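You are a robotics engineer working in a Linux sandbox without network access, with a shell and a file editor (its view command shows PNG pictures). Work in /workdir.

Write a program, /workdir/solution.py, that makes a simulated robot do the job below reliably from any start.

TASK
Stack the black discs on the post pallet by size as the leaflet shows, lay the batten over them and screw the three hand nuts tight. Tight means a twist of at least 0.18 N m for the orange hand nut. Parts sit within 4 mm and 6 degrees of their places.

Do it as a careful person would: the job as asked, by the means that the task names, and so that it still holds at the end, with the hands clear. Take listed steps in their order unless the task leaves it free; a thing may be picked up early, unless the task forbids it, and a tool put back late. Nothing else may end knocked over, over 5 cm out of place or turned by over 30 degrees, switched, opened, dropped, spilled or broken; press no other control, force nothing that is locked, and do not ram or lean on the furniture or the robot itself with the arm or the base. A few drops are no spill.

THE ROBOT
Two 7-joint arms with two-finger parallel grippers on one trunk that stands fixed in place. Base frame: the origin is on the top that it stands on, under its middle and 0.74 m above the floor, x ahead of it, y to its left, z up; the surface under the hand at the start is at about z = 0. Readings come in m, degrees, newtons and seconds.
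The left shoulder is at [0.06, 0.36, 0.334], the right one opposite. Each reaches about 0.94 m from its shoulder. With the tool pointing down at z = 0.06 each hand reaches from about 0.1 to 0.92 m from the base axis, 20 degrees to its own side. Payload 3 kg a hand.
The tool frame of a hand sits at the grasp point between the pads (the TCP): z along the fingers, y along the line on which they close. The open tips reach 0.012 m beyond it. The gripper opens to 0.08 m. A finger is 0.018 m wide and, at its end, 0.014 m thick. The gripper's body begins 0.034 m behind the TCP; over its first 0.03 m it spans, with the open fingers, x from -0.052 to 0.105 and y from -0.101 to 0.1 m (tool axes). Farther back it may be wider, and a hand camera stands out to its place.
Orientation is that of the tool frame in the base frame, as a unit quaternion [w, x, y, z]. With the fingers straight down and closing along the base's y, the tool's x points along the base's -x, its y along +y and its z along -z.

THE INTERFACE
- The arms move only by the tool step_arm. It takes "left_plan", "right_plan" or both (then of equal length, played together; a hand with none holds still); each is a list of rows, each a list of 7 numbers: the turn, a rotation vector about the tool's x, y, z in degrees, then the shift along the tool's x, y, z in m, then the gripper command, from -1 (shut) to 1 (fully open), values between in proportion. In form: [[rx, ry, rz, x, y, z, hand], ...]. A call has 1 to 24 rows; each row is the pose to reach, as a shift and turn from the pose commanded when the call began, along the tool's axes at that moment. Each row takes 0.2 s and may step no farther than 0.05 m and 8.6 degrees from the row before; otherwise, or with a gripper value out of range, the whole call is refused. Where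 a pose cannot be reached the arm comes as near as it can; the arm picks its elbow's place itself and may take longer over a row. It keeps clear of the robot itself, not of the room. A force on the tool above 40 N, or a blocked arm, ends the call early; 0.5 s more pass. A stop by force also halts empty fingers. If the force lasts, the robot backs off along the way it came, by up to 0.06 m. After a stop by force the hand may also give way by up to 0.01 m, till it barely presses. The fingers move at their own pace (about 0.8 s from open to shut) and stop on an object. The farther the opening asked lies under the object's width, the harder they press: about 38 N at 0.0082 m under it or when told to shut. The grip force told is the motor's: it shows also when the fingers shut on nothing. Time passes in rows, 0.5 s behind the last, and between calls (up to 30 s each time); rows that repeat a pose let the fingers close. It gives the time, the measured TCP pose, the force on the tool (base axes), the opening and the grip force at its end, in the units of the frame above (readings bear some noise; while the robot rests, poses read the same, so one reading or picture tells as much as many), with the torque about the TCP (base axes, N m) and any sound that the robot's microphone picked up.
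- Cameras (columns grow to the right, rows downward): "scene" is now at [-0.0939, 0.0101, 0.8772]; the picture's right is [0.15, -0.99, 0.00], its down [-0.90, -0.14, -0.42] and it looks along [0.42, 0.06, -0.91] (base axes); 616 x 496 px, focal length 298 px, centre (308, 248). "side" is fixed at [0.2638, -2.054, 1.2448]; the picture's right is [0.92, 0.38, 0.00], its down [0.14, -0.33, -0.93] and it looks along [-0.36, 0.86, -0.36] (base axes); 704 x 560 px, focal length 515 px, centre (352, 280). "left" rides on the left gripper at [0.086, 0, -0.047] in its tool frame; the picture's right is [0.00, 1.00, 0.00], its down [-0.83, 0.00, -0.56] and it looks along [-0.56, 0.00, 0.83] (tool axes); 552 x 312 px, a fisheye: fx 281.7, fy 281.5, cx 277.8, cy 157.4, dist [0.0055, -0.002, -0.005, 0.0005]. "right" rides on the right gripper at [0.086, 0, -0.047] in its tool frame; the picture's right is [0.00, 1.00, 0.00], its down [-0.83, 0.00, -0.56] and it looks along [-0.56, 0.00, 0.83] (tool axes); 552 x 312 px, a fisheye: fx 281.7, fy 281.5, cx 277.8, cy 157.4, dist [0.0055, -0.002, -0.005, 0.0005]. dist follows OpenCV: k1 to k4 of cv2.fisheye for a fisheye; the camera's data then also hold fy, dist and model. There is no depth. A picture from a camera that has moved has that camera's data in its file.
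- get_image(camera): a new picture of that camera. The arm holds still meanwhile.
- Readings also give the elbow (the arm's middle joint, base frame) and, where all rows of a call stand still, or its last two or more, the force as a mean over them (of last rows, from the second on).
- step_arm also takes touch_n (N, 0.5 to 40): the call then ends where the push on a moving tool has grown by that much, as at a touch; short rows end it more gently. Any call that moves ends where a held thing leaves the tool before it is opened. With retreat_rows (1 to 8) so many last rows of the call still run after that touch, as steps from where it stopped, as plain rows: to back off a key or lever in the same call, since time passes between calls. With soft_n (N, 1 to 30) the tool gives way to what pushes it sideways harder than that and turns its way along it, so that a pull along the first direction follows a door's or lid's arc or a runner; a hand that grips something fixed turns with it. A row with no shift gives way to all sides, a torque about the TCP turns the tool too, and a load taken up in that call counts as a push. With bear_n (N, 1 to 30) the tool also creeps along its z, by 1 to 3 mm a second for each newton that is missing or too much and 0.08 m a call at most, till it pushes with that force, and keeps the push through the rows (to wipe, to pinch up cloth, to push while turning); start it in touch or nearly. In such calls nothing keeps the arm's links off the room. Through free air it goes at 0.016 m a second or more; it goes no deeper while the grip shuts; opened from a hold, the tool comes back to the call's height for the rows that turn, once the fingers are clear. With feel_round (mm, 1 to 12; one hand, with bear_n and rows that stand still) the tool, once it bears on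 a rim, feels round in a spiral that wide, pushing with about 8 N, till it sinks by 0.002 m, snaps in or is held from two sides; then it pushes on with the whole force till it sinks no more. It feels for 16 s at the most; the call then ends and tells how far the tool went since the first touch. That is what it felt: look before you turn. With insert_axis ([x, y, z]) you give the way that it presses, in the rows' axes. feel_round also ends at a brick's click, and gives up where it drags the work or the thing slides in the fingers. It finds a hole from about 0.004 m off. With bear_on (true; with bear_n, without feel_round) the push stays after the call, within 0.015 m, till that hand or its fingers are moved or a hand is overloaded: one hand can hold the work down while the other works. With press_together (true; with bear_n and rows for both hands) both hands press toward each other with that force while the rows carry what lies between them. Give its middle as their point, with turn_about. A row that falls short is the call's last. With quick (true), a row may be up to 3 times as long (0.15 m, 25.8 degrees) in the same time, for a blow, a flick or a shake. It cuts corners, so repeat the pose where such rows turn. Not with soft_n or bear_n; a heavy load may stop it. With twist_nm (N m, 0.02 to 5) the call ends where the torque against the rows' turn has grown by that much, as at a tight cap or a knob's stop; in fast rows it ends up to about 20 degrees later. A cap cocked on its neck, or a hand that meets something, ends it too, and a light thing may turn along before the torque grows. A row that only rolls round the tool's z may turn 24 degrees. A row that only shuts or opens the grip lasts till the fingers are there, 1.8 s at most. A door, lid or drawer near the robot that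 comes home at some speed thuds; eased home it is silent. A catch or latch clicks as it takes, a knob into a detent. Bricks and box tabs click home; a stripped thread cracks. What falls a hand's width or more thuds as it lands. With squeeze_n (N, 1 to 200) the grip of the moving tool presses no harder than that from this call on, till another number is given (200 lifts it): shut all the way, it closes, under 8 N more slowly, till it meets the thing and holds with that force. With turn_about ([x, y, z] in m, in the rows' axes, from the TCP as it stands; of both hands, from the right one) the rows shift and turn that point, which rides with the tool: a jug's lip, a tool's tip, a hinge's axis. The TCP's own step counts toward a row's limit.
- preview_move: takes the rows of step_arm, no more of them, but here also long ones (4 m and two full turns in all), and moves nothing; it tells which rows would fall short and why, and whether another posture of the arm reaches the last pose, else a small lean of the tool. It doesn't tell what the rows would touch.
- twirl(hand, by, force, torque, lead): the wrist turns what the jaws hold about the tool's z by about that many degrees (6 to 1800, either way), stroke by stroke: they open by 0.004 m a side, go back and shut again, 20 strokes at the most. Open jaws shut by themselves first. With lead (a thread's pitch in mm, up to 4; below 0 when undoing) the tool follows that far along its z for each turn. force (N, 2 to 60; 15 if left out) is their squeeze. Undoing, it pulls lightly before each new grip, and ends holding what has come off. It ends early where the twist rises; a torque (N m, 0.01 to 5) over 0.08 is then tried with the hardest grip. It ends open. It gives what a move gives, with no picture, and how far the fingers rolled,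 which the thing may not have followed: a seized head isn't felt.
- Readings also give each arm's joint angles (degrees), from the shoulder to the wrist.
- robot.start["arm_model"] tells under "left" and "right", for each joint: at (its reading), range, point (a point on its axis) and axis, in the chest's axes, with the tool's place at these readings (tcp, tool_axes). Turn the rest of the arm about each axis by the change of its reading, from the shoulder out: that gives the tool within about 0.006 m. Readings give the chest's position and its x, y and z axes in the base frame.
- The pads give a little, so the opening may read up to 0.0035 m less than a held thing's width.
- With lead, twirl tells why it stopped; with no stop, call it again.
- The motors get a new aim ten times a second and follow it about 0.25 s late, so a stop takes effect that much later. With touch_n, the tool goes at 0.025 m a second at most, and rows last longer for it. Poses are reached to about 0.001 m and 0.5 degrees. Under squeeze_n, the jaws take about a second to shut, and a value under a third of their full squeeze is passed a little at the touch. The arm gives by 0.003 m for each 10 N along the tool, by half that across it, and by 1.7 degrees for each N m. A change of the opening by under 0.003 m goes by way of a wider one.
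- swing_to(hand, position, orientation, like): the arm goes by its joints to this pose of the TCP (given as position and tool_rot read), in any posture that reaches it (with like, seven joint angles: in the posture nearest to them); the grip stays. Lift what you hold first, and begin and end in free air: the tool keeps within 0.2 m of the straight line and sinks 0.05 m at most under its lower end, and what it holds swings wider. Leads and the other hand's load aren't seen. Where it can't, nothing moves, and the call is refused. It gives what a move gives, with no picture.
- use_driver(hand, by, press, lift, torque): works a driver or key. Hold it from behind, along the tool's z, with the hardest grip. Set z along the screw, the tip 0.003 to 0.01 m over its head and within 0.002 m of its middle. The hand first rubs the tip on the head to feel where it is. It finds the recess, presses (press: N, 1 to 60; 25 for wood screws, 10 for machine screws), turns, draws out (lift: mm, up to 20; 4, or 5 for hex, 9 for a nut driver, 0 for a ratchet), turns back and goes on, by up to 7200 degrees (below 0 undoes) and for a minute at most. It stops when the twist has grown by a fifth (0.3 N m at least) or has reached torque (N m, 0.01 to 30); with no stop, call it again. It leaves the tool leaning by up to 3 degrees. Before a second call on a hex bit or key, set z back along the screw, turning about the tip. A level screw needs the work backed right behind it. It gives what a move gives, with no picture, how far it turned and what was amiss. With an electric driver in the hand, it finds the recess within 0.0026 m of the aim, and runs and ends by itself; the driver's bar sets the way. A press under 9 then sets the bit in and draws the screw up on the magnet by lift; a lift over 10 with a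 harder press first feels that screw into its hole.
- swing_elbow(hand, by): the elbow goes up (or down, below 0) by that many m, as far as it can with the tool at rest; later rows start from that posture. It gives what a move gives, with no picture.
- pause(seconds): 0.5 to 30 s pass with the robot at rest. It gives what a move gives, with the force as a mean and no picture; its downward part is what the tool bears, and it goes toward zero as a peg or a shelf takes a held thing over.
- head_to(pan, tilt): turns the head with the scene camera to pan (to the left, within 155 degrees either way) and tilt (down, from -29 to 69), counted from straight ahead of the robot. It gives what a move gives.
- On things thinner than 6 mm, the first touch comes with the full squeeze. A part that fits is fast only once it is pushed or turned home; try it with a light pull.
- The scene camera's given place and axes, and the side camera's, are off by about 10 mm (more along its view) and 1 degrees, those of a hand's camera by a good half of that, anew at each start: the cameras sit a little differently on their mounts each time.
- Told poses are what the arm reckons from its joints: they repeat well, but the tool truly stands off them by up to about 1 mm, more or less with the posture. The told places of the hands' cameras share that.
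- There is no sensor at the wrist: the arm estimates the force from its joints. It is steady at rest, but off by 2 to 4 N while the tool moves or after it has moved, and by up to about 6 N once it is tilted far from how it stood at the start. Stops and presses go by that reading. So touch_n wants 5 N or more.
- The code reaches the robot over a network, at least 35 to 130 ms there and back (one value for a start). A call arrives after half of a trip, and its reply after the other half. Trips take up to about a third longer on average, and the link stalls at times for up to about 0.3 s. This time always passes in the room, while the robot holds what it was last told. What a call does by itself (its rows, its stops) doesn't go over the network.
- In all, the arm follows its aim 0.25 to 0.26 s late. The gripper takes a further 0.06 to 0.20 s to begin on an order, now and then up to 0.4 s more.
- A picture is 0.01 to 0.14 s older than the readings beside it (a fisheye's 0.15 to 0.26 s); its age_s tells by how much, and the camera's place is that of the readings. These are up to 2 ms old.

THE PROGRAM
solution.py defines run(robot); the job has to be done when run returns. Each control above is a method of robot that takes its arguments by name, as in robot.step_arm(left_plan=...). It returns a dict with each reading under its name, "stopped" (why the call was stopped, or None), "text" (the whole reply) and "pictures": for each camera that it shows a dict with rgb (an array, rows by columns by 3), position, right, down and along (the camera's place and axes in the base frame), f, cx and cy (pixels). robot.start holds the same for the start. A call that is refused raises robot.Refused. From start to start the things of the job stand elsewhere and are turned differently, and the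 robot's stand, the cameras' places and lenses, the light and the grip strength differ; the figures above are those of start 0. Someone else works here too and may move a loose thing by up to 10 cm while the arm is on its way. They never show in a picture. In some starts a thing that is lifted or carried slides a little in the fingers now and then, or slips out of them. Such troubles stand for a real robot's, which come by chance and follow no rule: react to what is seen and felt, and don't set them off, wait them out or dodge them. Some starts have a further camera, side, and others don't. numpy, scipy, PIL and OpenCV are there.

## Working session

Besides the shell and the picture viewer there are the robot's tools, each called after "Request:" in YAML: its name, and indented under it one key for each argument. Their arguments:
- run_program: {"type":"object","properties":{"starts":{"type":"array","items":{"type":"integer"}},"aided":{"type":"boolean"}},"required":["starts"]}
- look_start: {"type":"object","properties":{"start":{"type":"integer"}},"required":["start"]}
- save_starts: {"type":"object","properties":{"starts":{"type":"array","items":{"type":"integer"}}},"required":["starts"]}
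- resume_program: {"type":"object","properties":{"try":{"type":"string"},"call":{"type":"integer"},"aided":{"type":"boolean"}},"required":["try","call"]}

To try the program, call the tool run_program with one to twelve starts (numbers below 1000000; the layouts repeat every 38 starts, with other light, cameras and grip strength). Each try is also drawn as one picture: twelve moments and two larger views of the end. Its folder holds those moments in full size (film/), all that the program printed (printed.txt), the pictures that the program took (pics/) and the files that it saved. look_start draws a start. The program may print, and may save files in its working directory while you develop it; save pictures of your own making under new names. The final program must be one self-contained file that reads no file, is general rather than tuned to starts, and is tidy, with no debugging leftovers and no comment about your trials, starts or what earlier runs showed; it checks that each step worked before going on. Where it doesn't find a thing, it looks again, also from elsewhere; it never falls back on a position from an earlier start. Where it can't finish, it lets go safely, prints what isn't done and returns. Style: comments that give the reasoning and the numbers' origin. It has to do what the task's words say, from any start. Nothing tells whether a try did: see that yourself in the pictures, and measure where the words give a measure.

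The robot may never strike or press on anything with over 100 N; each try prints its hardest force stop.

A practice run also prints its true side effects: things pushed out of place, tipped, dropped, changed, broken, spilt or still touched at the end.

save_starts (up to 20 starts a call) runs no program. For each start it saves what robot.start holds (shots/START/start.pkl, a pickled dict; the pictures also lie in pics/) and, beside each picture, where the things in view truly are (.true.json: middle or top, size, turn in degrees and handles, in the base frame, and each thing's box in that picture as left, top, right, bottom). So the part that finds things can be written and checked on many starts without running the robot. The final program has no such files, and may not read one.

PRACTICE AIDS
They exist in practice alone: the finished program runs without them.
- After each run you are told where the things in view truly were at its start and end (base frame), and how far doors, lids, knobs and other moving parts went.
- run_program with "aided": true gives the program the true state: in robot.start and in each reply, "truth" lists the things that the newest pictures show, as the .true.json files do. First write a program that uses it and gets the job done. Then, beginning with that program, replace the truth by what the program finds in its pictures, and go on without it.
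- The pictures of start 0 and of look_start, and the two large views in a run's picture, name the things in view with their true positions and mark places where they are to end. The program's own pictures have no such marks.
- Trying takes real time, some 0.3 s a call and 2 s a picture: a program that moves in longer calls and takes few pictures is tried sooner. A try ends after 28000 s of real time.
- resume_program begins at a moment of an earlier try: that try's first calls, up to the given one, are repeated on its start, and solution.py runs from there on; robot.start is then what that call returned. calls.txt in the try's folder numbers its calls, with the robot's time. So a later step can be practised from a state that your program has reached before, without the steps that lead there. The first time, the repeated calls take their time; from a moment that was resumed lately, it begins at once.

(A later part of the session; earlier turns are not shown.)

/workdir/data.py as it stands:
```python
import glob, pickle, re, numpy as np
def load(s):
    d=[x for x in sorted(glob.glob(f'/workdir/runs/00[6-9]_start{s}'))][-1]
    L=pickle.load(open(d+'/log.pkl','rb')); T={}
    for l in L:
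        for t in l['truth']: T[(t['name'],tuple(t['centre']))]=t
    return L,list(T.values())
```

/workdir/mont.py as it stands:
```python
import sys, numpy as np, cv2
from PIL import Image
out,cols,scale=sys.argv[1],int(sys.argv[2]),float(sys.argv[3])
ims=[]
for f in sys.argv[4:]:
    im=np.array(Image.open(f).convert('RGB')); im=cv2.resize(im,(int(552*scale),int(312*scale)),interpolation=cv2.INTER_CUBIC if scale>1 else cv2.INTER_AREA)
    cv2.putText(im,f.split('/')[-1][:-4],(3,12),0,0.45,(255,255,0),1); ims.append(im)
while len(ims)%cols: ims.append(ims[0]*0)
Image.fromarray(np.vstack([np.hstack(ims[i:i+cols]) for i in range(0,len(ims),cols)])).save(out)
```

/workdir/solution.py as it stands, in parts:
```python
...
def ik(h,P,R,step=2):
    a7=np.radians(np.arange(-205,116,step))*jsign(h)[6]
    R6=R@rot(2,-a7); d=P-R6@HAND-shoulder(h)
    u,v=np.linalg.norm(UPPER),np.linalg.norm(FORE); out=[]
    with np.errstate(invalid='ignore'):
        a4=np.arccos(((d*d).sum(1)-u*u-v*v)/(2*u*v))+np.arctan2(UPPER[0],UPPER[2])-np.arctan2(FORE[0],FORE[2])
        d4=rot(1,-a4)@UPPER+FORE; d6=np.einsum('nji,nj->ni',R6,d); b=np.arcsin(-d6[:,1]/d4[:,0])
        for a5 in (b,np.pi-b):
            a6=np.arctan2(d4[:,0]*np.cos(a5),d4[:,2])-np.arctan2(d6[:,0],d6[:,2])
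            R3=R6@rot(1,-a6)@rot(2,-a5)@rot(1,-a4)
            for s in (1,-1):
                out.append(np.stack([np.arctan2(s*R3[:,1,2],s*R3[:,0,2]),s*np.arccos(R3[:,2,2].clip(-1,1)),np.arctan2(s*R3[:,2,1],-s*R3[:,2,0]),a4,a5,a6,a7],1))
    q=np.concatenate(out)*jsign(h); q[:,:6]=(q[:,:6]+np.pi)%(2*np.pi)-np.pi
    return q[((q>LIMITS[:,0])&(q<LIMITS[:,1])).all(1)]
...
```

View /workdir/v/m.png

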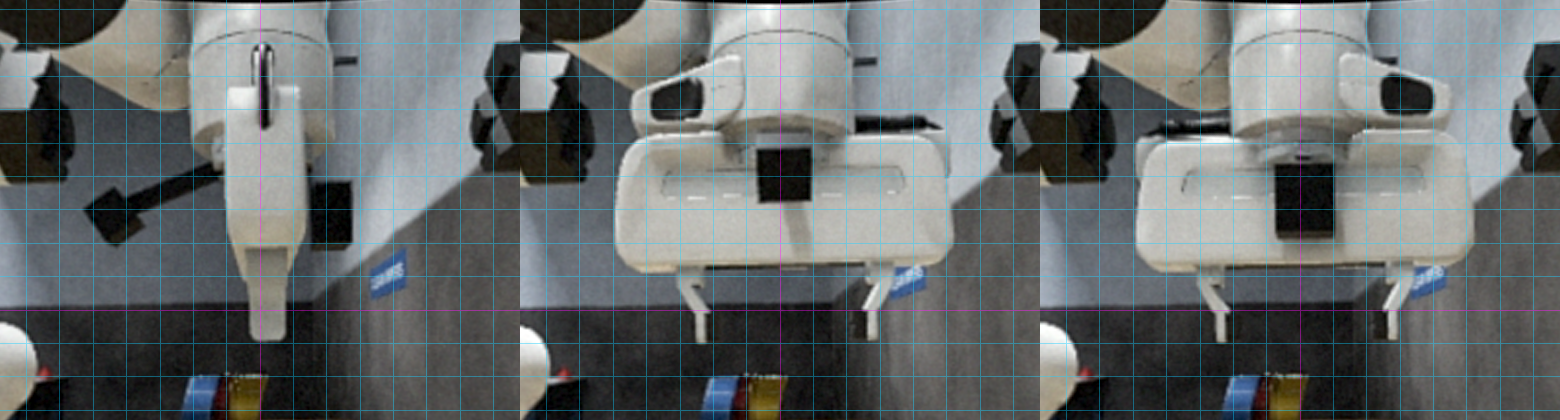

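```bash
mkdir -p /workdir/src && cd /workdir
cat > src/a_head.py <<'E'
"""Load the post pallet: 3 large, 4 medium and 5 small discs, the batten, three hand nuts.

Everything is found with the two hand cameras, whose mounts are first calibrated on the pallet.
Lengths are in metres and in the base frame; angles are in degrees unless a comment says otherwise.
"""
from dataclasses import dataclass

import cv2
import numpy as np
from numpy.linalg import norm
from scipy.optimize import least_squares
from scipy.spatial.transform import Rotation

HANDS = ('left', 'right')
SIDE = {'left': 1, 'right': -1}
OTHER = {'left': 'right', 'right': 'left'}
UP = np.array([0.0, 0.0, 1.0])

# The parts as they measure: (diameter or width, height), and how many of each the leaflet asks for.
SIZE = {'large': (0.060, 0.020), 'medium': (0.050, 0.015), 'small': (0.040, 0.012),
        'nut': (0.031, 0.016), 'batten': (0.036, 0.012)}
COUNT = {'large': 3, 'medium': 4, 'small': 5, 'batten': 1, 'nut': 3}
DISCS = ('large', 'medium', 'small')        # the leaflet's order, which is also that of the posts
BATTEN_LENGTH = 0.250

# The pallet, in its own frame: x runs from the post for large discs to that for small ones.
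DECK_SIZE = (0.300, 0.140)
DECK_Z = 0.034
POST_X = (-0.095, 0.0, 0.095)
POST_RADIUS = 0.004
POST_TOP = 0.124
STACK_TOP = 0.094                           # every full stack is 0.060 high

# The leaflet is a folded card that stands like a tent: length, depth at the foot, height.
LEAFLET_SIZE = (0.420, 0.193, 0.265)
WALL_X = 0.78                               # the wall behind the table is never nearer than this


def rot(axis, angle):
    """Rotation matrices about a coordinate axis; the angle (radians) may be an array."""
    angle = np.asarray(angle, float)
    R = np.zeros(angle.shape + (3, 3))
    i, j = (axis + 1) % 3, (axis + 2) % 3
    R[..., axis, axis] = 1
    R[..., i, i] = R[..., j, j] = np.cos(angle)
    R[..., j, i] = np.sin(angle)
    R[..., i, j] = -np.sin(angle)
    return R


def turn(yaw):
    return rot(2, np.radians(yaw))


def down(yaw, tilt=0.0):
    """Tool pointing down. At yaw 0 its camera is on the robot's side; tilt leans the fingers toward
    the camera's side, so that the camera looks more steeply down."""
    return turn(yaw) @ np.diag([-1.0, 1.0, -1.0]) @ rot(1, np.radians(tilt))


def yaw_of(R):
    return np.degrees(np.arctan2(-R[0, 1], R[1, 1]))


def wrap(angle, period=360.0):
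    return (angle + period / 2) % period - period / 2


def at(xy, z):
    return np.array([xy[0], xy[1], z], float)


@dataclass(eq=False)
class Thing:
    """Something that stands on the table: its kind, its middle and the direction of its length."""
    kind: str
    xy: np.ndarray
    yaw: float = 0.0

    def to_base(self, points):
        return np.asarray(points, float) @ turn(self.yaw).T + at(self.xy, 0)

    def to_own(self, points):
        return (np.asarray(points, float) - at(self.xy, 0)) @ turn(self.yaw)


E
cat > src/b_arm.py <<'E'
# ---------------------------------------------------------------------------------------------
# The arms' geometry, to choose postures and to keep off the room (the robot does not see to that)
# ---------------------------------------------------------------------------------------------

# From robot.start["arm_model"]: with all joints at zero, the joints turn about z, y, z, y, z, y, z.
JOINT_RANGE = np.radians([[-164, 164], [-99, 99], [-164, 164], [6, 174], [-164, 164], [-33, 179],
                          [-209, 119]])
UPPER_ARM = np.array([0.0825, 0.0, 0.316])          # shoulder to elbow
FOREARM = np.array([-0.0825, 0.0, 0.384])           # elbow to wrist
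WRIST_TO_TCP = np.array([-0.088, 0.0, 0.207])


def shoulder(hand):
    return np.array([0.06, 0.36 * SIDE[hand], 0.334])


def joint_signs(hand):
    """The readings of the two arms are mirror images of each other."""
    return np.array([-SIDE[hand], 1] * 3 + [-SIDE[hand]])


def link_frames(hand, q):
    """Origin and axes of the seven links for joint angles q (radians, one posture a row)."""
    angles = np.asarray(q) * joint_signs(hand)
    axes, R = [], np.eye(3)
    for i in range(7):
        R = R @ rot(1 if i % 2 else 2, angles[..., i])
        axes.append(R)
    start = shoulder(hand) + np.zeros(angles.shape[:-1] + (3,))
    elbow = start + axes[2] @ UPPER_ARM
    wrist = elbow + axes[3] @ FOREARM
    tcp = wrist + axes[5] @ WRIST_TO_TCP
    return list(zip([start, start, start, elbow, wrist, wrist, tcp], axes))


def postures(hand, P, R, step=2.0):
    """All joint angles (radians) that put the tool at a pose, for the last joint in steps.

    The last joint's angle fixes the wrist's place, its distance from the shoulder fixes the elbow's
    bend, and the other joints follow in closed form."""
    a7 = np.radians(np.arange(-205, 116, step)) * joint_signs(hand)[6]
    R6 = R @ rot(2, -a7)
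    reach = P - R6 @ WRIST_TO_TCP - shoulder(hand)
    upper, fore = norm(UPPER_ARM), norm(FOREARM)
    found = []
    with np.errstate(invalid='ignore'):
        a4 = (np.arccos(((reach ** 2).sum(1) - upper ** 2 - fore ** 2) / (2 * upper * fore))
              + np.arctan2(UPPER_ARM[0], UPPER_ARM[2]) - np.arctan2(FOREARM[0], FOREARM[2]))
        in4 = rot(1, -a4) @ UPPER_ARM + FOREARM
        in6 = np.einsum('nji,nj->ni', R6, reach)
        roll = np.arcsin(-in6[:, 1] / in4[:, 0])
        for a5 in (roll, np.pi - roll):
            a6 = np.arctan2(in4[:, 0] * np.cos(a5), in4[:, 2]) - np.arctan2(in6[:, 0], in6[:, 2])
            R3 = R6 @ rot(1, -a6) @ rot(2, -a5) @ rot(1, -a4)
            for s in (1, -1):
                found.append(np.stack([np.arctan2(s * R3[:, 1, 2], s * R3[:, 0, 2]),
                                       s * np.arccos(R3[:, 2, 2].clip(-1, 1)),
                                       np.arctan2(s * R3[:, 2, 1], -s * R3[:, 2, 0]),
                                       a4, a5, a6, a7], 1))
    q = np.concatenate(found) * joint_signs(hand)
    q[:, :6] = wrap(q[:, :6], 2 * np.pi)
    return q[((q > JOINT_RANGE[:, 0]) & (q < JOINT_RANGE[:, 1])).all(1)]


def plain_posture(hand, P, R):
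    """The posture with the elbow up and the forearm unrolled, or None."""
    q = postures(hand, P, R, 1.0)
    twist = abs(q[:, 2]) + abs(q[:, 4]) + 0.1 * abs(q[:, 0])
    return q[twist.argmin()] if len(q) and twist.min() < 1.2 else None


def beads(*rods):
    """Rows of (x, y, z, radius): balls strung along rods, each given as (from, to, radius)."""
    rows = []
    for a, b, radius in rods:
        count = int(np.ceil(norm(np.subtract(b, a)) / (0.8 * radius))) + 1
        rows += [(*centre, radius) for centre in np.linspace(a, b, count)]
    return np.array(rows)


# The outlines of the links, each in its own frame, as the cameras show them.
ARM_FOOT = beads(((0, 0, -0.32), (0, 0, -0.29), 0.071), ((0, 0, -0.26), (0, 0, -0.19), 0.062),
                 ((-0.09, -0.04, -0.30), (-0.09, 0.04, -0.30), 0.065))
LINKS = [beads(((0, 0, -0.17), (0, -0.03, -0.10), 0.058), ((0, -0.03, -0.10), (0, -0.07, 0), 0.058)),
         beads(((0, 0, 0), (0, 0.07, 0), 0.058), ((0, 0.07, 0), (0, 0, 0.19), 0.058)),
         beads(((0, 0, 0.21), (0.0825, 0.055, 0.316), 0.058)),
         beads(((0, 0, 0), (0, -0.055, 0), 0.058), ((0, -0.055, 0), (-0.0825, 0, 0.12), 0.058)),
         beads(((0, 0, -0.24), (0, 0.01, -0.19), 0.057), ((0, 0.06, -0.16), (0, 0.085, -0.04), 0.036),
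               ((0, 0.04, 0), (0, 0.08, 0), 0.05)),
         beads(((0, 0, 0), (-0.088, 0, -0.03), 0.052), ((-0.088, 0, 0.02), (-0.088, 0, 0.07), 0.047))]
HAND_BODY = beads(((0, -0.08, -0.055), (0, 0.08, -0.055), 0.023), ((0, -0.08, -0.085), (0, 0.08, -0.085), 0.025),
                  ((0.087, 0, -0.057), (0.087, 0, -0.057), 0.02), ((0.04, 0, -0.075), (0.065, 0, -0.065), 0.012),
                  ((-0.037, 0, -0.052), (-0.037, 0, -0.068), 0.018), ((0.05, 0.05, -0.13), (0.05, 0.05, -0.13), 0.028))
TRUNK = beads(((0, 0, 0.01), (0, 0, 0.09), 0.052), ((0, 0, 0.12), (-0.1, 0, 0.85), 0.024))


def fingers(opening):
    """Balls for the two fingers; these are 0.018 wide, 0.014 thick at the end and thicker behind."""
    return np.array([(x, side * (opening / 2 + y), z, radius) for side in (1, -1) for x, y, z, radius in
                     ((-0.004, 0.007, 0.005, 0.007), (0.004, 0.007, 0.005, 0.007), (0, 0.013, -0.02, 0.014))])


def placed(balls, origin, axes):
    """Balls given in a frame (or in an array of frames), in the base frame."""
    centres = np.asarray(origin)[..., None, :] + balls[:, :3] @ np.swapaxes(axes, -1, -2)
    return np.concatenate([centres, np.broadcast_to(balls[:, 3:], centres.shape[:-1] + (1,))], -1)


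def gap(a, b):
    """The least distance between two sets of balls."""
    apart = norm(a[..., :, None, :3] - b[..., None, :, :3], axis=-1)
    return (apart - a[..., :, None, 3] - b[..., None, :, 3]).min((-1, -2))


def arm_balls(hand, q):
    return [placed(balls, *frame) for balls, frame in zip(LINKS + [HAND_BODY], link_frames(hand, q))]


def robot_gap(hand, q, other_q):
    """How far an arm in the postures q stays from its own column, the trunk and the other arm."""
    links = arm_balls(hand, q)
    outer = np.concatenate(links[4:], -2)
    other = OTHER[hand]
    fixed = np.concatenate([TRUNK, placed(ARM_FOOT, shoulder(other), np.eye(3))] + arm_balls(other, other_q))
    return np.min([gap(outer, placed(ARM_FOOT, shoulder(hand), np.eye(3))),
                   gap(outer, np.concatenate(links[:2], -2)),
                   gap(np.concatenate(links[2:], -2), fixed)], 0)


def slab_distance(sideways, above):
    """Distance from an upright body, given how far a point lies beside it and above it."""
    return np.hypot(sideways.clip(0), above.clip(0)) + np.maximum(sideways, above).clip(None, 0)


def distance_from(thing, points):
    """How far points are from a thing on the table; below zero inside it."""
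    x, y, z = np.moveaxis(thing.to_own(points), -1, 0)
    if thing.kind == 'leaflet':
        length, depth, height = LEAFLET_SIZE
        off_face = (abs(y) * height + (z - height) * depth / 2) / np.hypot(height, depth / 2)
        return slab_distance(abs(x) - length / 2, np.maximum(off_face, z - height))
    if thing.kind == 'pallet':                       # with room for the stacks and the nuts
        deck = slab_distance(slab_distance(abs(x) - DECK_SIZE[0] / 2, abs(y) - DECK_SIZE[1] / 2), z - DECK_Z)
        from_row = np.hypot((abs(x) - POST_X[2]).clip(0), y)
        return np.minimum(deck, slab_distance(from_row - SIZE['large'][0] / 2, z - POST_TOP))
    width, height = SIZE[thing.kind]
    if thing.kind == 'batten':
        return slab_distance(slab_distance(abs(x) - BATTEN_LENGTH / 2, abs(y) - width / 2), z - height)
    return slab_distance(np.hypot(x, y) - width / 2, z - height)


def room_gap(balls, things):
    """How far a set of balls stays from the wall and from the things."""
    distance = WALL_X - balls[..., 0]
    for thing in things:
        distance = np.minimum(distance, distance_from(thing, balls[..., :3]))
    return (distance - balls[..., 3]).min(-1)


E
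cat > build.sh <<'E'
#!/bin/bash
# usage: build.sh [extra dev file ...]
cd /workdir; cat src/[a-z]_*.py > main.py; cat main.py "$@" > solution.py; python3 -m pyflakes main.py 2>/dev/null; python3 -c "import ast;ast.parse(open('solution.py').read())"
E
chmod +x build.sh; ./build.sh
cat > tr.py <<'E'
import json, numpy as np
from data import load
out={}
for s in range(38):
    L,T=load(s); rows=[]
    for t in T:
        n=t['name']; k='pallet' if 'pallet' in n and 'leaf' not in n else 'leaflet' if 'leaf' in n else 'batten' if 'batten' in n else 'nut' if 'nut' in n else n.split()[0]
        rows.append((k,t['centre'][:2],t['yaw'],t['size']))
    out[s]=rows
    print(s,len(rows),[r for r in rows if r[0] not in('pallet','batten','nut','large','medium','small')],[r[1:3] for r in rows if r[0]=='pallet'])
json.dump(out,open('things.json','w'))
E
python3 tr.py
```

```text
0 16 [] [([0.418, 0.099], -82.0)]
1 17 [] [([0.365, -0.002], -85.0)]
2 18 [('leaflet', [0.673, 0.12], -90.0, [0.42, 0.193, 0.265])] [([0.417, 0.097], -76.0)]
3 18 [('leaflet', [0.659, 0.065], -89.0, [0.42, 0.193, 0.265])] [([0.38, 0.1], -90.0)]
4 17 [] [([0.376, 0.121], -90.0)]
5 18 [('leaflet', [0.661, -0.002], -90.0, [0.42, 0.193, 0.265])] [([0.456, -0.022], -88.0)]
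6 16 [] [([0.42, 0.095], -109.0)]
7 16 [] [([0.395, 0.137], -88.0)]
8 17 [] [([0.423, 0.092], -89.0)]
9 16 [] [([0.382, 0.073], 59.0)]
10 17 [] [([0.402, -0.179], -88.0)]
11 16 [] [([0.364, 0.013], -96.0)]
12 16 [] [([0.28, 0.2], -90.0)]
13 18 [('leaflet', [0.651, -0.255], -92.0, [0.42, 0.193, 0.265])] [([0.426, -0.187], -87.0)]
14 16 [] [([0.38, 0.003], -94.0)]
15 17 [] [([0.424, 0.203], -104.0)]
16 16 [] [([0.396, 0.098], -91.0)]
17 16 [] [([0.36, 0.144], -92.0)]
18 16 [] [([0.373, 0.074], -85.0)]
19 16 [] [([0.423, 0.098], -73.0)]
20 18 [('leaflet', [0.643, 0.048], -88.0, [0.42, 0.193, 0.265])] [([0.423, 0.015], -91.0)]
21 17 [] [([0.43, 0.08], -91.0)]
22 18 [('leaflet', [0.671, 0.117], -90.0, [0.42, 0.193, 0.265])] [([0.401, 0.081], -101.0)]
23 18 [('leaflet', [0.663, -0.046], -92.0, [0.42, 0.193, 0.265])] [([0.364, 0.021], -80.0)]
24 17 [] [([0.33, 0.15], -90.0)]
25 18 [('leaflet', [0.659, 0.234], -89.0, [0.42, 0.193, 0.265])] [([0.38, 0.15], -90.0)]
26 18 [('leaflet', [0.546, -0.135], -87.0, [0.42, 0.193, 0.265])] [([0.302, -0.084], -91.0)]
27 17 [] [([0.38, 0.1], -90.0)]
28 16 [] [([0.391, 0.132], -84.0)]
29 17 [] [([0.385, 0.091], -90.0)]
30 16 [] [([0.425, 0.02], 81.0)]
31 17 [] [([0.413, 0.233], -99.0)]
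32 18 [('leaflet', [0.643, -0.106], -90.0, [0.42, 0.193, 0.265])] [([0.405, -0.108], -85.0)]
33 16 [] [([0.367, 0.035], -91.0)]
34 17 [] [([0.38, 0.2], -90.0)]
35 16 [] [([0.362, 0.005], -91.0)]
36 18 [('leaflet', [0.653, 0.209], -89.0, [0.42, 0.193, 0.265])] [([0.393, 0.219], -96.0)]
37 16 [] [([0.371, 0.21], -95.0)]
```

```bash
cd /workdir && cat > t2.py <<'E'
from main import *
import json,time
np.set_printoptions(precision=3,suppress=True)
A=json.load(open('things.json'))
def things(s):
    return [Thing(k,np.array(xy),y+(0 if k!='leaflet' else 0)) for k,xy,y,_ in A[str(s)]]
park={h:plain_posture(h,np.array([0.30,0.70*SIDE[h],0.42]),down(30*SIDE[h])) for h in HANDS}
def search(h,t,T):
    res={}
    others=[o for o in T if o is not t]
    z={'large':.02,'medium':.017,'small':.016,'nut':.016,'batten':.016}[t.kind]
    for tilt in (-20,-10,0,15,30):
        best=(-1,)
        for yaw in range(0,360,15):
            R=down(yaw,tilt); P=at(t.xy,z)
            q=postures(h,P,R,4)
            if not len(q): continue
            lim=np.minimum(q-JOINT_RANGE[:,0],JOINT_RANGE[:,1]-q).min(1); q=q[lim>0.06]
            if not len(q): continue
            f=placed(fingers(0.08 if t.kind=='large' else SIZE[t.kind][0]+0.02),P,R)
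            g0=min(room_gap(f,others),gap(f,placed(ARM_FOOT,shoulder(h),np.eye(3))),gap(f,TRUNK))
            B=np.concatenate(arm_balls(h,q)[2:],-2)
            g=np.minimum(np.minimum(robot_gap(h,q,park[OTHER[h]]),room_gap(B,others)),(B[...,2]-B[...,3]).min(-1)+0.01)
            g=np.minimum(g,g0+0.01); i=g.argmax()
            if g[i]>best[0]: best=(round(g[i],3),yaw,np.round(np.degrees(q[i])).astype(int).tolist())
        res[tilt]=best
    return res
if __name__=='__main__':
  for s in range(38):
    T=things(s)
    for t in T:
        if t.kind in('pallet','leaflet'): continue
        r={h:norm(t.xy-shoulder(h)[:2]) for h in HANDS}
        if any(0.315<=v<=0.76 for v in r.values()): continue
        h=min(r,key=r.get)
        if r[h]>0.19: continue
        res=search(h,t,T)
        print(s,t.kind,t.xy,h,np.array(list(r.values())),{k:v[0] for k,v in res.items()},max(res.values(),key=lambda v:v[0])[1:])
E
time python3 t2.py
```

```text
0 large [0.195 0.408] left [0.143 0.78 ] {-20: np.float64(0.034), -10: np.float64(0.037), 0: np.float64(0.028), 15: np.float64(0.021), 30: np.float64(0.032)} (165, [2, 21, -26, 163, -149, -6, -69])
8 large [0.243 0.409] left [0.189 0.79 ] {-20: np.float64(0.034), -10: np.float64(0.044), 0: np.float64(0.061), 15: np.float64(0.045), 30: np.float64(0.039)} (195, [-3, 18, 1, 162, 150, -1, 43])
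10 medium [ 0.187 -0.457] right [0.827 0.16 ] {-20: np.float64(0.031), -10: np.float64(0.037), 0: np.float64(0.038), 15: np.float64(0.024), 30: np.float64(0.024)} (165, [-58, 17, 6, 166, -153, 4, -65])
14 large [0.204 0.388] left [0.147 0.762] {-20: np.float64(0.034), -10: np.float64(0.04), 0: np.float64(0.032), 15: np.float64(0.023), 30: np.float64(0.036)} (225, [-33, 21, 31, 166, 135, -6, 87])
15 large [0.133 0.531] left [0.186 0.894] {-20: np.float64(0.034), -10: np.float64(0.051), 0: np.float64(0.062), 15: np.float64(0.053), 30: np.float64(0.039)} (270, [-87, 17, 3, 164, -142, 1, -33])
16 large [0.167 0.46 ] left [0.146 0.827] {-20: np.float64(0.034), -10: np.float64(0.04), 0: np.float64(0.031), 15: np.float64(0.025), 30: np.float64(0.035)} (255, [-62, 19, -9, 169, -124, -4, -53])
17 large [0.107 0.499] left [0.147 0.86 ] {-20: np.float64(0.034), -10: np.float64(0.038), 0: np.float64(0.029), 15: np.float64(0.024), 30: np.float64(0.034)} (225, [128, -22, 155, 163, -147, -7, -65])
18 large [0.18  0.426] left [0.137 0.795] {-20: np.float64(0.034), -10: np.float64(0.03), 0: np.float64(0.022), 15: np.float64(0.018), 30: np.float64(0.028)} (180, [-25, 28, 18, 159, 142, -18, 31])
20 medium [0.172 0.421] left [0.128 0.789] {-20: np.float64(0.03), -10: np.float64(0.02), 0: np.float64(0.012), 15: np.float64(0.01), 30: np.float64(0.019)} (240, [-26, 29, -29, 164, -123, -19, -53])
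21 large [0.177 0.472] left [0.162 0.84 ] {-20: np.float64(0.034), -10: np.float64(0.051), 0: np.float64(0.046), 15: np.float64(0.04), 30: np.float64(0.039)} (255, [-52, 20, -18, 167, -118, -8, -57])
24 large [0.181 0.492] left [0.179 0.861] {-20: np.float64(0.034), -10: np.float64(0.051), 0: np.float64(0.048), 15: np.float64(0.048), 30: np.float64(0.039)} (270, [-55, 21, -19, 166, -112, -10, -53])
25 nut [0.214 0.388] left [0.157 0.764] {-20: np.float64(0.03), -10: np.float64(0.043), 0: np.float64(0.038), 15: np.float64(0.032), 30: np.float64(0.034)} (195, [-17, 23, 15, 159, 153, -9, 39])
29 large [0.196 0.449] left [0.163 0.82 ] {-20: np.float64(0.034), -10: np.float64(0.051), 0: np.float64(0.045), 15: np.float64(0.038), 30: np.float64(0.039)} (240, [-35, 20, -24, 169, -110, -9, -69])
34 large [0.178 0.483] left [0.17  0.851] {-20: np.float64(0.034), -10: np.float64(0.051), 0: np.float64(0.053), 15: np.float64(0.048), 30: np.float64(0.039)} (255, [-61, 17, 2, 164, -155, 1, -9])
36 nut [0.142 0.439] left [0.114 0.803] {-20: np.float64(0.016), -10: np.float64(0.007), 0: -1, 15: np.float64(-0.001), 30: np.float64(0.006)} (255, [136, -29, 150, 167, -119, -16, -61])
real	0m19.738s
user	0m19.058s
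sys	0m0.820s
```

```bash
cd /workdir && python3 mont.py v/m.png 3 1 runs/003_start0/pics/0{02,04,06,09,13}_left.png runs/003_start0/pics/0{18,22,24}_right.png runs/005_start0/pics/012_left.png
```

```text
(no output)
```

View /workdir/v/m.png

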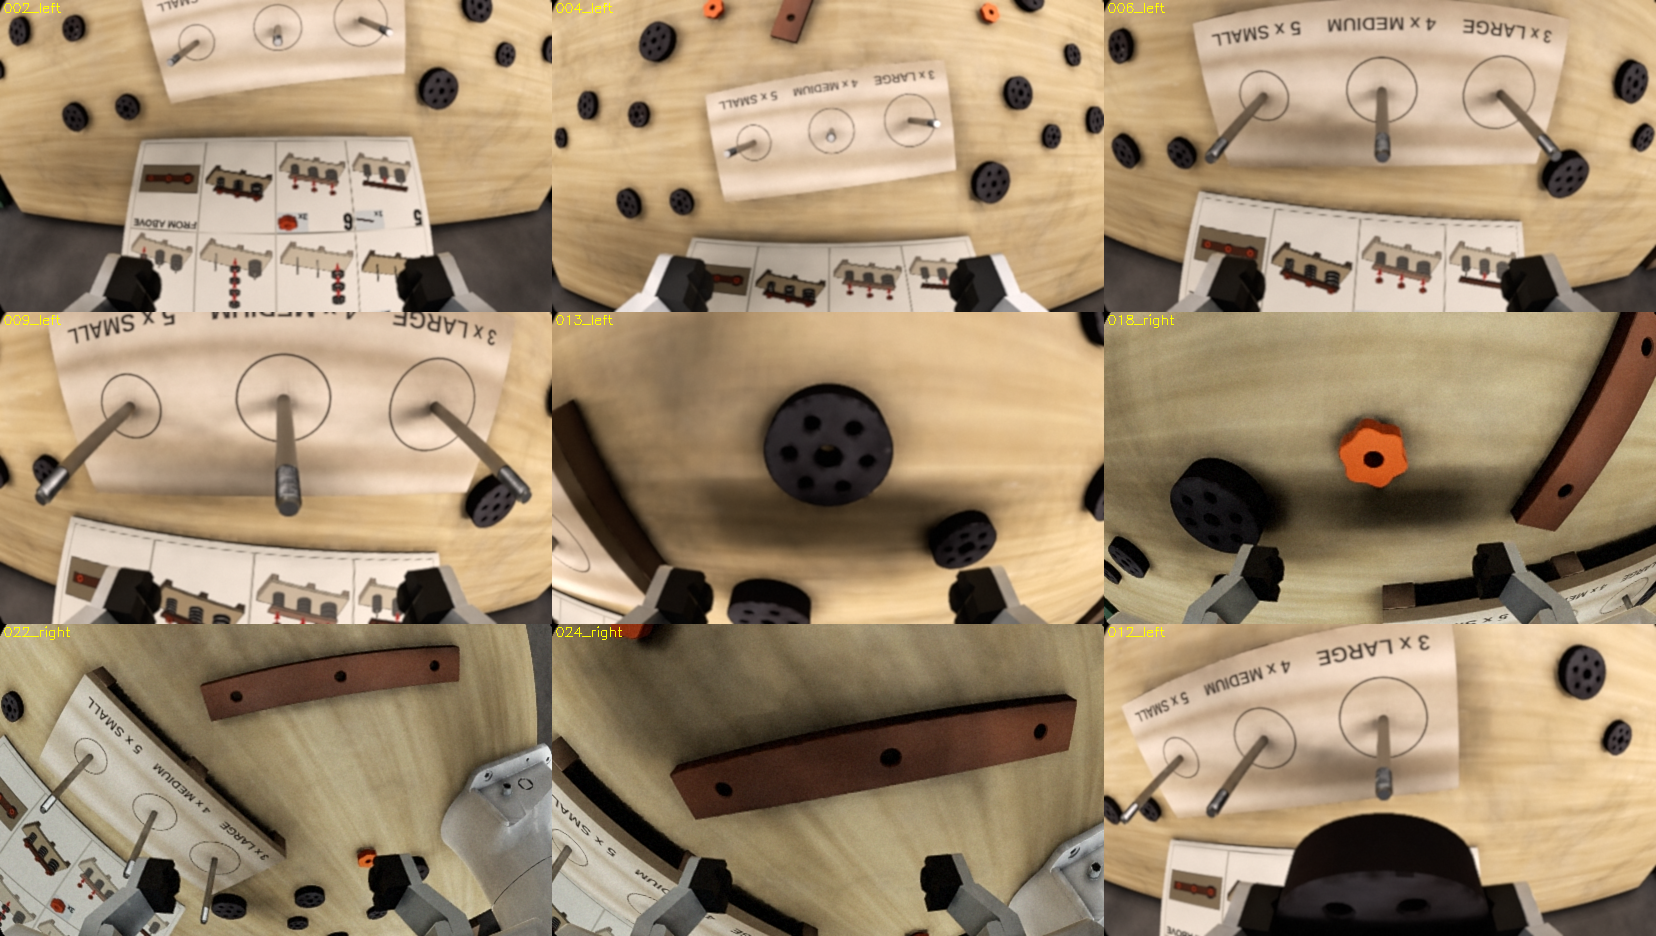

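```bash
cd /workdir && cat > src/c_motion.py <<'E'
# ---------------------------------------------------------------------------------------------
# Moving the arms
# ---------------------------------------------------------------------------------------------

# With the tool down and the elbow up, the elbow's stop keeps the TCP 0.30 from the shoulder's
# axis, and the arm is straight at 0.79.
PLAIN_REACH = (0.315, 0.765)
TWIST_RANGE = (-195, 105)                   # the last joint's range, less a margin
SAFE_Z = 0.34                               # fingers and load clear the leaflet from here up
PARK = {hand: (np.array([0.30, 0.70 * SIDE[hand], 0.42]), down(30 * SIDE[hand])) for hand in HANDS}
TOUCH_N = 7                                 # the force reading is off by up to 4 N while moving


class Setback(Exception):
    """A step did not work out; it may be worth another try."""


def reach_of(hand, xy):
    """Distance and bearing of a place from the shoulder's axis."""
    x, y = np.asarray(xy)[:2] - shoulder(hand)[:2]
    return np.hypot(x, y), np.degrees(np.arctan2(y, x))


def in_plain_reach(hand, xy):
    return PLAIN_REACH[0] <= reach_of(hand, xy)[0] <= PLAIN_REACH[1]


def twist_of(hand, xy, yaw):
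    """The last joint's angle in the plain posture."""
    return wrap(SIDE[hand] * (yaw - reach_of(hand, xy)[1]) + 45) - 45


def to_polar(hand, P, R):
    """A pose as (reach, bearing, z, twist, tilt): straight lines in these go round the arm's own
    column and never turn the last joint past its stops."""
    tilt = np.degrees(np.arctan2(-R[2, 0], -R[2, 2]))
    return np.array([*reach_of(hand, P), P[2], twist_of(hand, P, yaw_of(R)), tilt])


def from_polar(hand, polar):
    reach, bearing, z, twist, tilt = polar
    return at(shoulder(hand) + reach * turn(bearing)[:, 0], z), down(bearing + SIDE[hand] * twist, tilt)


def angle_between(A, B):
    return np.degrees(Rotation.from_matrix(A.T @ B).magnitude())


def polar_line(hand, a, b, stride):
    """Poses from a to b, one for each row, starting and ending at half speed."""
    sweep = np.radians(abs(b[1] - a[1])) * max(a[0], b[0])
    length = norm([sweep, b[0] - a[0], b[2] - a[2]])
    angle = abs(b[1] - a[1] + SIDE[hand] * (b[3] - a[3])) + abs(b[4] - a[4])
    count = int(np.ceil(max(length / stride, angle / 8.0) - 0.02))
    shares = (np.arange(count) + 0.5) / max(count, 1)
    return [from_polar(hand, a + (b - a) * share) for share in (*shares, 1.0)] if count else []


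def load_balls(kind):
    """Balls round what the fingers hold, in the tool's frame."""
    if kind is None:
        return np.zeros((0, 4))
    width, height = SIZE[kind]
    if kind == 'batten':
        return beads(*[((-0.15, y, 0.008), (0.15, y, 0.008), 0.008) for y in (-0.012, 0.012)])
    rim = [turn(angle)[:, 0] * (width - height) / 2 for angle in range(0, 360, 45)]
    return np.array([(x, y, 0.009, height / 2) for x, y, _ in rim])


class Arms:
    """Moves the hands to poses in the base frame, round the things that it is told of."""

    def __init__(self, robot):
        self.robot = robot
        self.reading = robot.start
        self.aim = {hand: self.pose(hand) for hand in HANDS}       # rows count from this pose
        self.jaws = {hand: 0.08 for hand in HANDS}                 # the opening asked for
        self.load = {hand: None for hand in HANDS}                 # the kind of part in the hand

    def pose(self, hand):
        w, x, y, z = self.reading[hand + '_tool_rot']
        return np.array(self.reading[hand + '_position']), Rotation.from_quat([x, y, z, w]).as_matrix()

    def joints(self, hand):
        return np.radians(self.reading[hand + '_joint angles'])

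    def opening(self, hand):
        return self.reading[hand + '_opening']

    def is_plain(self, hand):
        q = np.degrees(self.joints(hand))
        return abs(q[2]) < 50 and abs(q[4]) < 50

    def note(self, hand, reading, aim=None):
        """Keeps a reply. Returns whether the hand got to its aim; if not, it goes on from where it is."""
        self.reading = reading
        P, R = self.pose(hand)
        there = (aim is not None and not reading['stopped']
                 and norm(P - aim[0]) < 0.004 and angle_between(R, aim[1]) < 2)
        self.aim[hand] = aim if there else (P, R)
        return there

    def follow(self, hand, poses, **options):
        """Plays poses as rows. Twenty rows of 8 degrees keep a call under half a turn."""
        for first in range(0, len(poses), 20):
            P0, R0 = self.aim[hand]
            rows = [[*Rotation.from_matrix(R0.T @ R).as_rotvec(degrees=True), *(R0.T @ (P - P0)),
                     self.jaws[hand] / 0.04 - 1] for P, R in poses[first:first + 20]]
            reading = self.robot.step_arm(**{hand + '_plan': np.array(rows).tolist()}, **options)
            if not self.note(hand, reading, poses[first + len(rows) - 1]):
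                return False
        return True

    def straight(self, hand, P, R=None, stride=0.03, **options):
        P0, R0 = self.aim[hand]
        R = R0 if R is None else R
        count = max(1, int(np.ceil(max(norm(P - P0) / stride, angle_between(R0, R) / 8.0))))
        swing = Rotation.from_matrix(R0.T @ R).as_rotvec()
        return self.follow(hand, [(P0 + (P - P0) * share, R0 @ Rotation.from_rotvec(swing * share).as_matrix())
                                  for share in np.arange(1, count + 1) / count], **options)

    def rise(self, hand, z):
        P = self.aim[hand][0]
        return P[2] >= z or self.straight(hand, at(P, z))

    def lower(self, hand, z, stride=0.004):
        """Straight down to a height, slowly and feeling for a touch. Returns whether the way was free."""
        return self.straight(hand, at(self.aim[hand][0], z), stride=stride, touch_n=TOUCH_N)

    def settle(self, hand, P, R):
        """Takes out what is left between the pose read and the pose wanted."""
        for _ in range(3):
            now, axes = self.pose(hand)
            if norm(P - now) < 0.0003 and angle_between(axes, R) < 0.2:
                break
            aim, aim_axes = self.aim[hand]
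            self.straight(hand, aim + P - now, R @ axes.T @ aim_axes)

    def grip(self, hand, opening, **options):
        self.jaws[hand] = float(np.clip(opening, 0, 0.08))
        self.follow(hand, [self.aim[hand]], **options)

    def swing(self, hand, P, R, q):
        """Goes by the joints to a pose, in the posture q. Returns whether it got there."""
        x, y, z, w = Rotation.from_matrix(R).as_quat().tolist()
        try:
            reading = self.robot.swing_to(hand=hand, position=P.tolist(), orientation=[w, x, y, z],
                                          like=np.degrees(q).tolist())
        except self.robot.Refused:
            return False
        return self.note(hand, reading, (P, R))

    def clearance(self, hand, q, things, opening=None, load=None):
        """How far the arm in the postures q stays from the robot and from the things."""
        tool = link_frames(hand, q)[-1]
        tips = placed(np.concatenate([fingers(opening or self.opening(hand)), load_balls(load)]), *tool)
        links = np.concatenate(arm_balls(hand, q)[2:], -2)
        feet = np.concatenate([TRUNK] + [placed(ARM_FOOT, shoulder(h), np.eye(3)) for h in HANDS])
        # The fingers go where they are sent to within 2 mm; the rest gets 5 mm more room.
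        return np.min([robot_gap(hand, q, self.joints(OTHER[hand])), room_gap(links, things),
                       (links[..., 2] - links[..., 3]).min(-1),
                       room_gap(tips, things) + 0.005, gap(tips, feet) + 0.005], 0)

    def path_clearance(self, hand, poses, things, **options):
        q = [plain_posture(hand, P, R) for P, R in poses]
        if any(posture is None for posture in q):
            return -1.0
        return self.clearance(hand, np.array(q), things, **options).min()

    def travel(self, hand, P, R, things, low=0.07):
        """Up, across and down to a pose in the plain posture, no higher than the things call for."""
        start, goal = to_polar(hand, *self.aim[hand]), to_polar(hand, P, R)
        load = self.load[hand]
        ends = self.path_clearance(hand, [self.aim[hand], (P, R)], things, load=load)
        stride = 0.03 if load else 0.045
        ways = []
        for height in (low, 0.12, 0.18, 0.26, SAFE_Z):
            corners = [start, start.copy(), goal.copy(), goal]
            corners[1][2], corners[2][2] = max(start[2], height), max(goal[2], height)
            poses = [pose for a, b in zip(corners, corners[1:]) for pose in polar_line(hand, a, b, stride)]
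            room = self.path_clearance(hand, poses + [(P, R)], things, load=load)
            ways.append((room, poses + [(P, R)]))
            if room >= min(0.03, ends - 0.003) and room > 0:
                break
        room, poses = max(ways, key=lambda way: way[0])
        if room <= 0:
            raise Setback('no free way for the %s hand' % hand)
        if not self.follow(hand, poses):
            raise Setback('the %s hand was stopped on its way: %s' % (hand, self.reading['stopped']))


E
cat > dev_phys.py <<'E'
import pickle
np.set_printoptions(precision=4, suppress=True)
def run(robot):
    a=Arms(robot); out=open('out.txt','w'); LOG=[]
    def log(*x): print(round(a.reading['time'],1),*x,file=out,flush=True)
    def pic(h,name):
        r=robot.get_image(camera=h); LOG.append(dict(h=h,pic=r['pictures'][h],pose=a.pose(h),name=name,truth=r['truth'],opening=a.opening(h))); pickle.dump(LOG,open('log.pkl','wb'))
    T=[]
    for t in robot.start['truth']:
        n=t['name']; k='pallet' if 'pallet' in n else 'batten' if 'batten' in n else 'nut' if 'nut' in n else n.split()[0]
        T.append(Thing(k,np.array(t['centre'][:2]),t['yaw']))
    pal=T[0]; T.append(Thing('leaflet',np.array([0.665,0.1]),-90))
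    for h in HANDS: a.rise(h,0.42)
    for h in HANDS: a.travel(h,*PARK[h],T)
    GZ={'large':.02,'medium':.017,'small':.016,'nut':.016,'batten':.016}
    cur=None
    def use(h):
        nonlocal cur
        if cur and cur!=h: a.travel(cur,*PARK[cur],T)
        cur=h
    def pick(t,yaws,off=0):
        others=[o for o in T if o is not t]; w=min(0.08,SIZE[t.kind][0]+0.02); best=None
        for h in HANDS:
            if not in_plain_reach(h,t.xy): continue
            for y in yaws:
                if not TWIST_RANGE[0]<twist_of(h,t.xy,y)<TWIST_RANGE[1]: continue
                if t.kind=='batten' and not any(TWIST_RANGE[0]<twist_of(h,pal.xy,pal.yaw+k)<TWIST_RANGE[1] for k in (0,180)): continue
                R=down(y); P=at(t.xy,0)-off*R[:,0]
                g=a.path_clearance(h,[(at(P,z),R) for z in (GZ[t.kind],0.06,0.1)],others,opening=w)
                c=min(g,0.02)-abs(wrap(y))*2e-5-reach_of(h,t.xy)[0]*0.005
                if best is None or c>best[0]: best=(c,h,P,R)
        c,h,P,R=best; use(h); a.grip(h,w)
        a.travel(h,at(P,0.1),R,T); a.settle(h,at(P,0.1),R); pic(h,'look '+t.kind)
        a.straight(h,at(a.aim[h][0],0.05)); ok=a.lower(h,GZ[t.kind]); log('down',h,t.kind,ok,a.pose(h)[0]-at(P,GZ[t.kind]),a.reading[h+'_contact_force'])
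        a.grip(h,0); a.load[h]=t.kind; T.remove(t); log('grip',a.opening(h),a.reading[h+'_grip_force']); a.rise(h,0.06); pic(h,'held '+t.kind)
        return h
    def fetch(t):
        h=min(HANDS,key=lambda h:reach_of(h,t.xy)[0]); use(h); others=[o for o in T if o is not t]; w=min(0.08,SIZE[t.kind][0]+0.02); best=(-1,)
        for yaw in range(0,360,15):
            R=down(yaw); P=at(t.xy,GZ[t.kind]); q=postures(h,P,R,4)
            q=q[np.minimum(q-JOINT_RANGE[:,0],JOINT_RANGE[:,1]-q).min(1)>0.15]
            q=q[abs(q[:,2])<1.5]
            if not len(q): continue
            g=a.clearance(h,q,others,opening=w); c=np.minimum(g,0.03)-0.002*abs(q[:,2]); i=c.argmax()
            if c[i]>best[0]: best=(c[i],R,q[i])
        c,R,q=best; log('fetch',c,yaw_of(R),np.degrees(q).round())
        qq=postures(h,at(t.xy,0.1),R,1); qh=qq[norm(qq-q,axis=1).argmin()]; log('hover',np.degrees(qh).round(),a.clearance(h,qh,others))
        ok=a.swing(h,at(t.xy,0.1),R,qh); log('swing',ok,a.reading['text'][:200],np.degrees(a.joints(h)).round())
        a.settle(h,at(t.xy,0.1),R); pic(h,'look near'); log(np.degrees(a.joints(h)).round())
        a.straight(h,at(a.aim[h][0],0.05)); log(np.degrees(a.joints(h)).round(),a.reading['stopped'])
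        ok=a.lower(h,GZ[t.kind]); log('down',h,t.kind,ok,a.reading['stopped'],a.pose(h)[0]-at(t.xy,GZ[t.kind]),a.reading[h+'_contact_force'],np.degrees(a.joints(h)).round())
        a.grip(h,0); a.load[h]=t.kind; T.remove(t); log('grip',a.opening(h)); a.rise(h,0.1); log(np.degrees(a.joints(h)).round())
        P=at(shoulder(h)+0.42*turn(reach_of(h,t.xy)[1])[:,0],0.2)
        ok=a.straight(h,P); log('out',ok,a.reading['stopped'],np.degrees(a.joints(h)).round())
        ok=a.swing(h,at(P,0.25),down(0),plain_posture(h,at(P,0.25),down(0))); log('swing back',ok,np.degrees(a.joints(h)).round(),a.opening(h))
        return h
    def insert(h,P,R,zs,zend):
        a.travel(h,at(P,0.19),R,T); a.settle(h,at(P,0.19),R); pic(h,'over '+a.load[h])
        a.straight(h,at(a.aim[h][0],zs)); a.settle(h,at(P,zs),R); ok=a.lower(h,zend)
        log('insert',ok,a.reading['stopped'],a.pose(h)[0]-at(P,zend),a.reading[h+'_contact_force'],np.degrees(a.joints(h)).round())
        return ok
    for i,k in enumerate(DISCS):
        post=pal.to_base([POST_X[i],0,0])
        for n,t in enumerate([t for t in T if t.kind==k]):
            h=pick(t,range(0,360,30)) if any(in_plain_reach(h,t.xy) for h in HANDS) else fetch(t)
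            zend=max(0.093,DECK_Z+n*SIZE[k][1]+GZ[k]+0.001)
            if not insert(h,post,down(pal.yaw+90),POST_TOP+GZ[k]+0.006,zend):
                P,R=a.aim[h]; r=robot.step_arm(**{h+'_plan':[[0,0,0,0,0,0,-1]]*3},bear_n=6,feel_round=4); a.note(h,r); log('feel',r['text'][-400:],a.pose(h)[0]-at(post,0))
                ok=a.lower(h,zend); log(ok,a.pose(h)[0])
            a.grip(h,SIZE[k][0]+0.012); a.load[h]=None; a.rise(h,0.19); pic(h,'after '+k)
    t=[t for t in T if t.kind=='batten'][0]
    h=pick(t,[t.yaw,t.yaw+180],0.025)
    y=min([pal.yaw,pal.yaw+180],key=lambda y:abs(twist_of(h,pal.xy,y)+45)); R=down(y); P=at(pal.xy,0)-0.025*R[:,0]
    if insert(h,P,R,POST_TOP+0.016+0.006,STACK_TOP+0.016+0.001):
        pic(h,'batten on'); a.grip(h,0.05); a.load[h]=None; a.rise(h,0.19); pic(h,'after batten')
    else: pic(h,'batten blocked'); return
    t=[t for t in T if t.kind=='nut'][0]
    h=pick(t,[t.yaw+30+60*i for i in range(6)])
    insert(h,at(pal.xy,0),down(pal.yaw+90),POST_TOP+0.016+0.006,0.12); pic(h,'nut on')
E
./build.sh dev_phys.py
```

```text
(no output)
```

Request:
run_program:
  starts: [0]
  aided: true

```text
start 0: the program crashed; ended at 10 s after 4 calls; force stops 0; side effects: none; picture: runs/011_start0/film.png
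truly, at the start (base frame, m): post pallet middle [0.418, 0.099, 0.062], turned -82.0 degrees; large black disc middle [0.195, 0.408, 0.01], turned -44.0 degrees; large black disc middle [0.281, -0.154, 0.01], turned -141.0 degrees; large black disc middle [0.49, 0.328, 0.01], turned 36.0 degrees; medium black disc middle [0.361, -0.318, 0.008], turned -3.0 degrees; medium black disc middle [0.359, 0.372, 0.008], turned -158.0 degrees; medium black disc middle [0.528, -0.234, 0.008], turned 81.0 degrees; medium black disc middle [0.387, 0.571, 0.008], turned -15.0 degrees; small black disc middle [0.28, 0.507, 0.006], turned -12.0 degrees; small black disc middle [0.387, -0.192, 0.006], turned 93.0 degrees; small black disc middle [0.52, -0.124, 0.006], turned -114.0 degrees; small black disc middle [0.421, 0.449, 0.006], turned 146.0 degrees; small black disc middle [0.413, -0.417, 0.006], turned 137.0 degrees; clamp batten middle [0.182, 0.078, 0.006], turned -19.0 degrees; orange hand nut middle [0.161, -0.024, 0.008], turned -89.0 degrees; orange hand nut middle [0.246, -0.061, 0.008], turned 72.0 degrees
truly, at the end (base frame, m): post pallet middle [0.418, 0.099, 0.062], turned -82.0 degrees; large black disc middle [0.195, 0.408, 0.01], turned -44.0 degrees; large black disc middle [0.281, -0.154, 0.01], turned -141.0 degrees; large black disc middle [0.49, 0.328, 0.01], turned 36.0 degrees; medium black disc middle [0.361, -0.318, 0.008], turned -3.0 degrees; medium black disc middle [0.359, 0.372, 0.008], turned -158.0 degrees; medium black disc middle [0.528, -0.234, 0.008], turned 81.0 degrees; medium black disc middle [0.387, 0.571, 0.008], turned -15.0 degrees; small black disc middle [0.28, 0.507, 0.006], turned -12.0 degrees; small black disc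 middle [0.387, -0.192, 0.006], turned 93.0 degrees; small black disc middle [0.52, -0.124, 0.006], turned -114.0 degrees; small black disc middle [0.421, 0.449, 0.006], turned 146.0 degrees; small black disc middle [0.413, -0.417, 0.006], turned 137.0 degrees; clamp batten middle [0.182, 0.078, 0.006], turned -19.0 degrees; orange hand nut middle [0.161, -0.024, 0.008], turned -89.0 degrees; orange hand nut middle [0.246, -0.061, 0.008], turned 72.0 degrees
Traceback (most recent call last):
  File "solution.py", line 501, in run
    h=pick(t,range(0,360,30)) if any(in_plain_reach(h,t.xy) for h in HANDS) else fetch(t)
                                                                                 ~~~~~^^^
  File "solution.py", line 482, in fetch
    c,R,q=best; log('fetch',c,yaw_of(R),np.degrees(q).round())
    ^^^^^
ValueError: not enough values to unpack (expected 3, got 1)
```

```bash
cd /workdir && cat $(ls -d runs/*_start0 | tail -1)/out.txt | cut -c1-330
```

```text
(no output)
```

```bash
cd /workdir && cat > t3.py <<'E'
from main import *
np.set_printoptions(precision=3,suppress=True,linewidth=150)
h='left'; oq=plain_posture('right',*PARK['right'])
for r in (0.143,0.2,0.26):
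  for z in (0.02,0.1):
    P=np.array([0.06+r,0.36,z]); q=postures(h,P,down(180),8); q=q[q[:,1]>0]
    print(r,z); g=robot_gap(h,q,oq)
    for qq,gg in zip(q,g):
        if gg>0 and abs(qq[6])<2.2 and qq[6]>-0.1: print('  ',np.degrees(qq).round(),round(gg,3))
E
python3 t3.py
```

```text
0.143 0.02
   [ 14.  16.  -4. 168. 164.   4.  27.] 0.021
   [ 19.  16.  -6. 168. 159.   4.  35.] 0.021
   [ 25.  16.  -8. 169. 154.   5.  43.] 0.021
   [ 32.  16. -12. 170. 149.   6.  51.] 0.021
   [ 40.  16. -16. 171. 145.   8.  59.] 0.021
   [ 49.  16. -22. 172. 140.   9.  67.] 0.017
   [ 60.  17. -29. 174. 136.  12.  75.] 0.008
0.143 0.1
0.2 0.02
   [  5.  19.   3. 158. 161.  -3.  27.] 0.076
   [  7.  19.   3. 159. 155.  -3.  35.] 0.076
   [  9.  18.   3. 160. 149.  -2.  43.] 0.076
   [ 12.  18.   2. 161. 144.  -1.  51.] 0.076
   [ 17.  17.   0. 162. 138.  -0.  59.] 0.076
   [ 22.  17.  -3. 164. 132.   1.  67.] 0.076
   [ 31.  17.  -9. 165. 127.   3.  75.] 0.072
   [ 42.  17. -18. 167. 122.   6.  83.] 0.06
   [ 58.  18. -31. 169. 117.  10.  91.] 0.047
   [ 76.  22. -45. 171. 113.  17.  99.] 0.03
   [ 93.  31. -56. 172. 112.  27. 107.] 0.006
0.2 0.1
   [-74.   6.  82. 162. 160. -18.  27.] 0.024
   [-77.   8.  87. 162. 153. -19.  35.] 0.023
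   [-80.  11.  91. 163. 147. -20.  43.] 0.022
   [-81.  13.  94. 165. 141. -21.  51.] 0.021
   [-82.  16.  97. 166. 134. -22.  59.] 0.021
   [-82.  19.  98. 168. 127. -24.  67.] 0.021
   [-82.  24.  99. 169. 120. -28.  75.] 0.006
0.26 0.02
   [-37.  28.  51. 164.  83. -22. 107.] 0.032
   [-25.  22.  40. 166.  79. -14. 115.] 0.03
   [ -3.  23.   9. 148. 158. -10.  27.] 0.119
   [ -4.  23.  12. 149. 152. -10.  35.] 0.117
   [ -4.  23.  14. 150. 145. -10.  43.] 0.115
   [ -5.  22.  16. 151. 139.  -9.  51.] 0.113
   [ -5.  22.  18. 153. 132.  -9.  59.] 0.11
   [ -6.  22.  20. 154. 125.  -9.  67.] 0.107
   [ -6.  21.  21. 156. 119.  -9.  75.] 0.103
   [ -5.  21.  21. 158. 112.  -8.  83.] 0.091
   [ -3.  20.  20. 160. 105.  -7.  91.] 0.078
   [  7.  18.  12. 162.  99.  -4.  99.] 0.069
   [ 50.  19. -28. 164.  97.   9. 107.] 0.062
   [ 94.  42. -62. 166. 101.  38. 115.] 0.02
0.26 0.1
   [-40.  12.  47. 151. 157. -23.  27.] 0.111
   [-48.  13.  57. 152. 151. -23.  35.] 0.103
   [-55.  16.  65. 153. 144. -25.  43.] 0.097
   [-60.  19.  72. 154. 137. -26.  51.] 0.093
   [-64.  22.  77. 156. 129. -29.  59.] 0.077
   [-68.  27.  81. 157. 121. -32.  67.] 0.061
```

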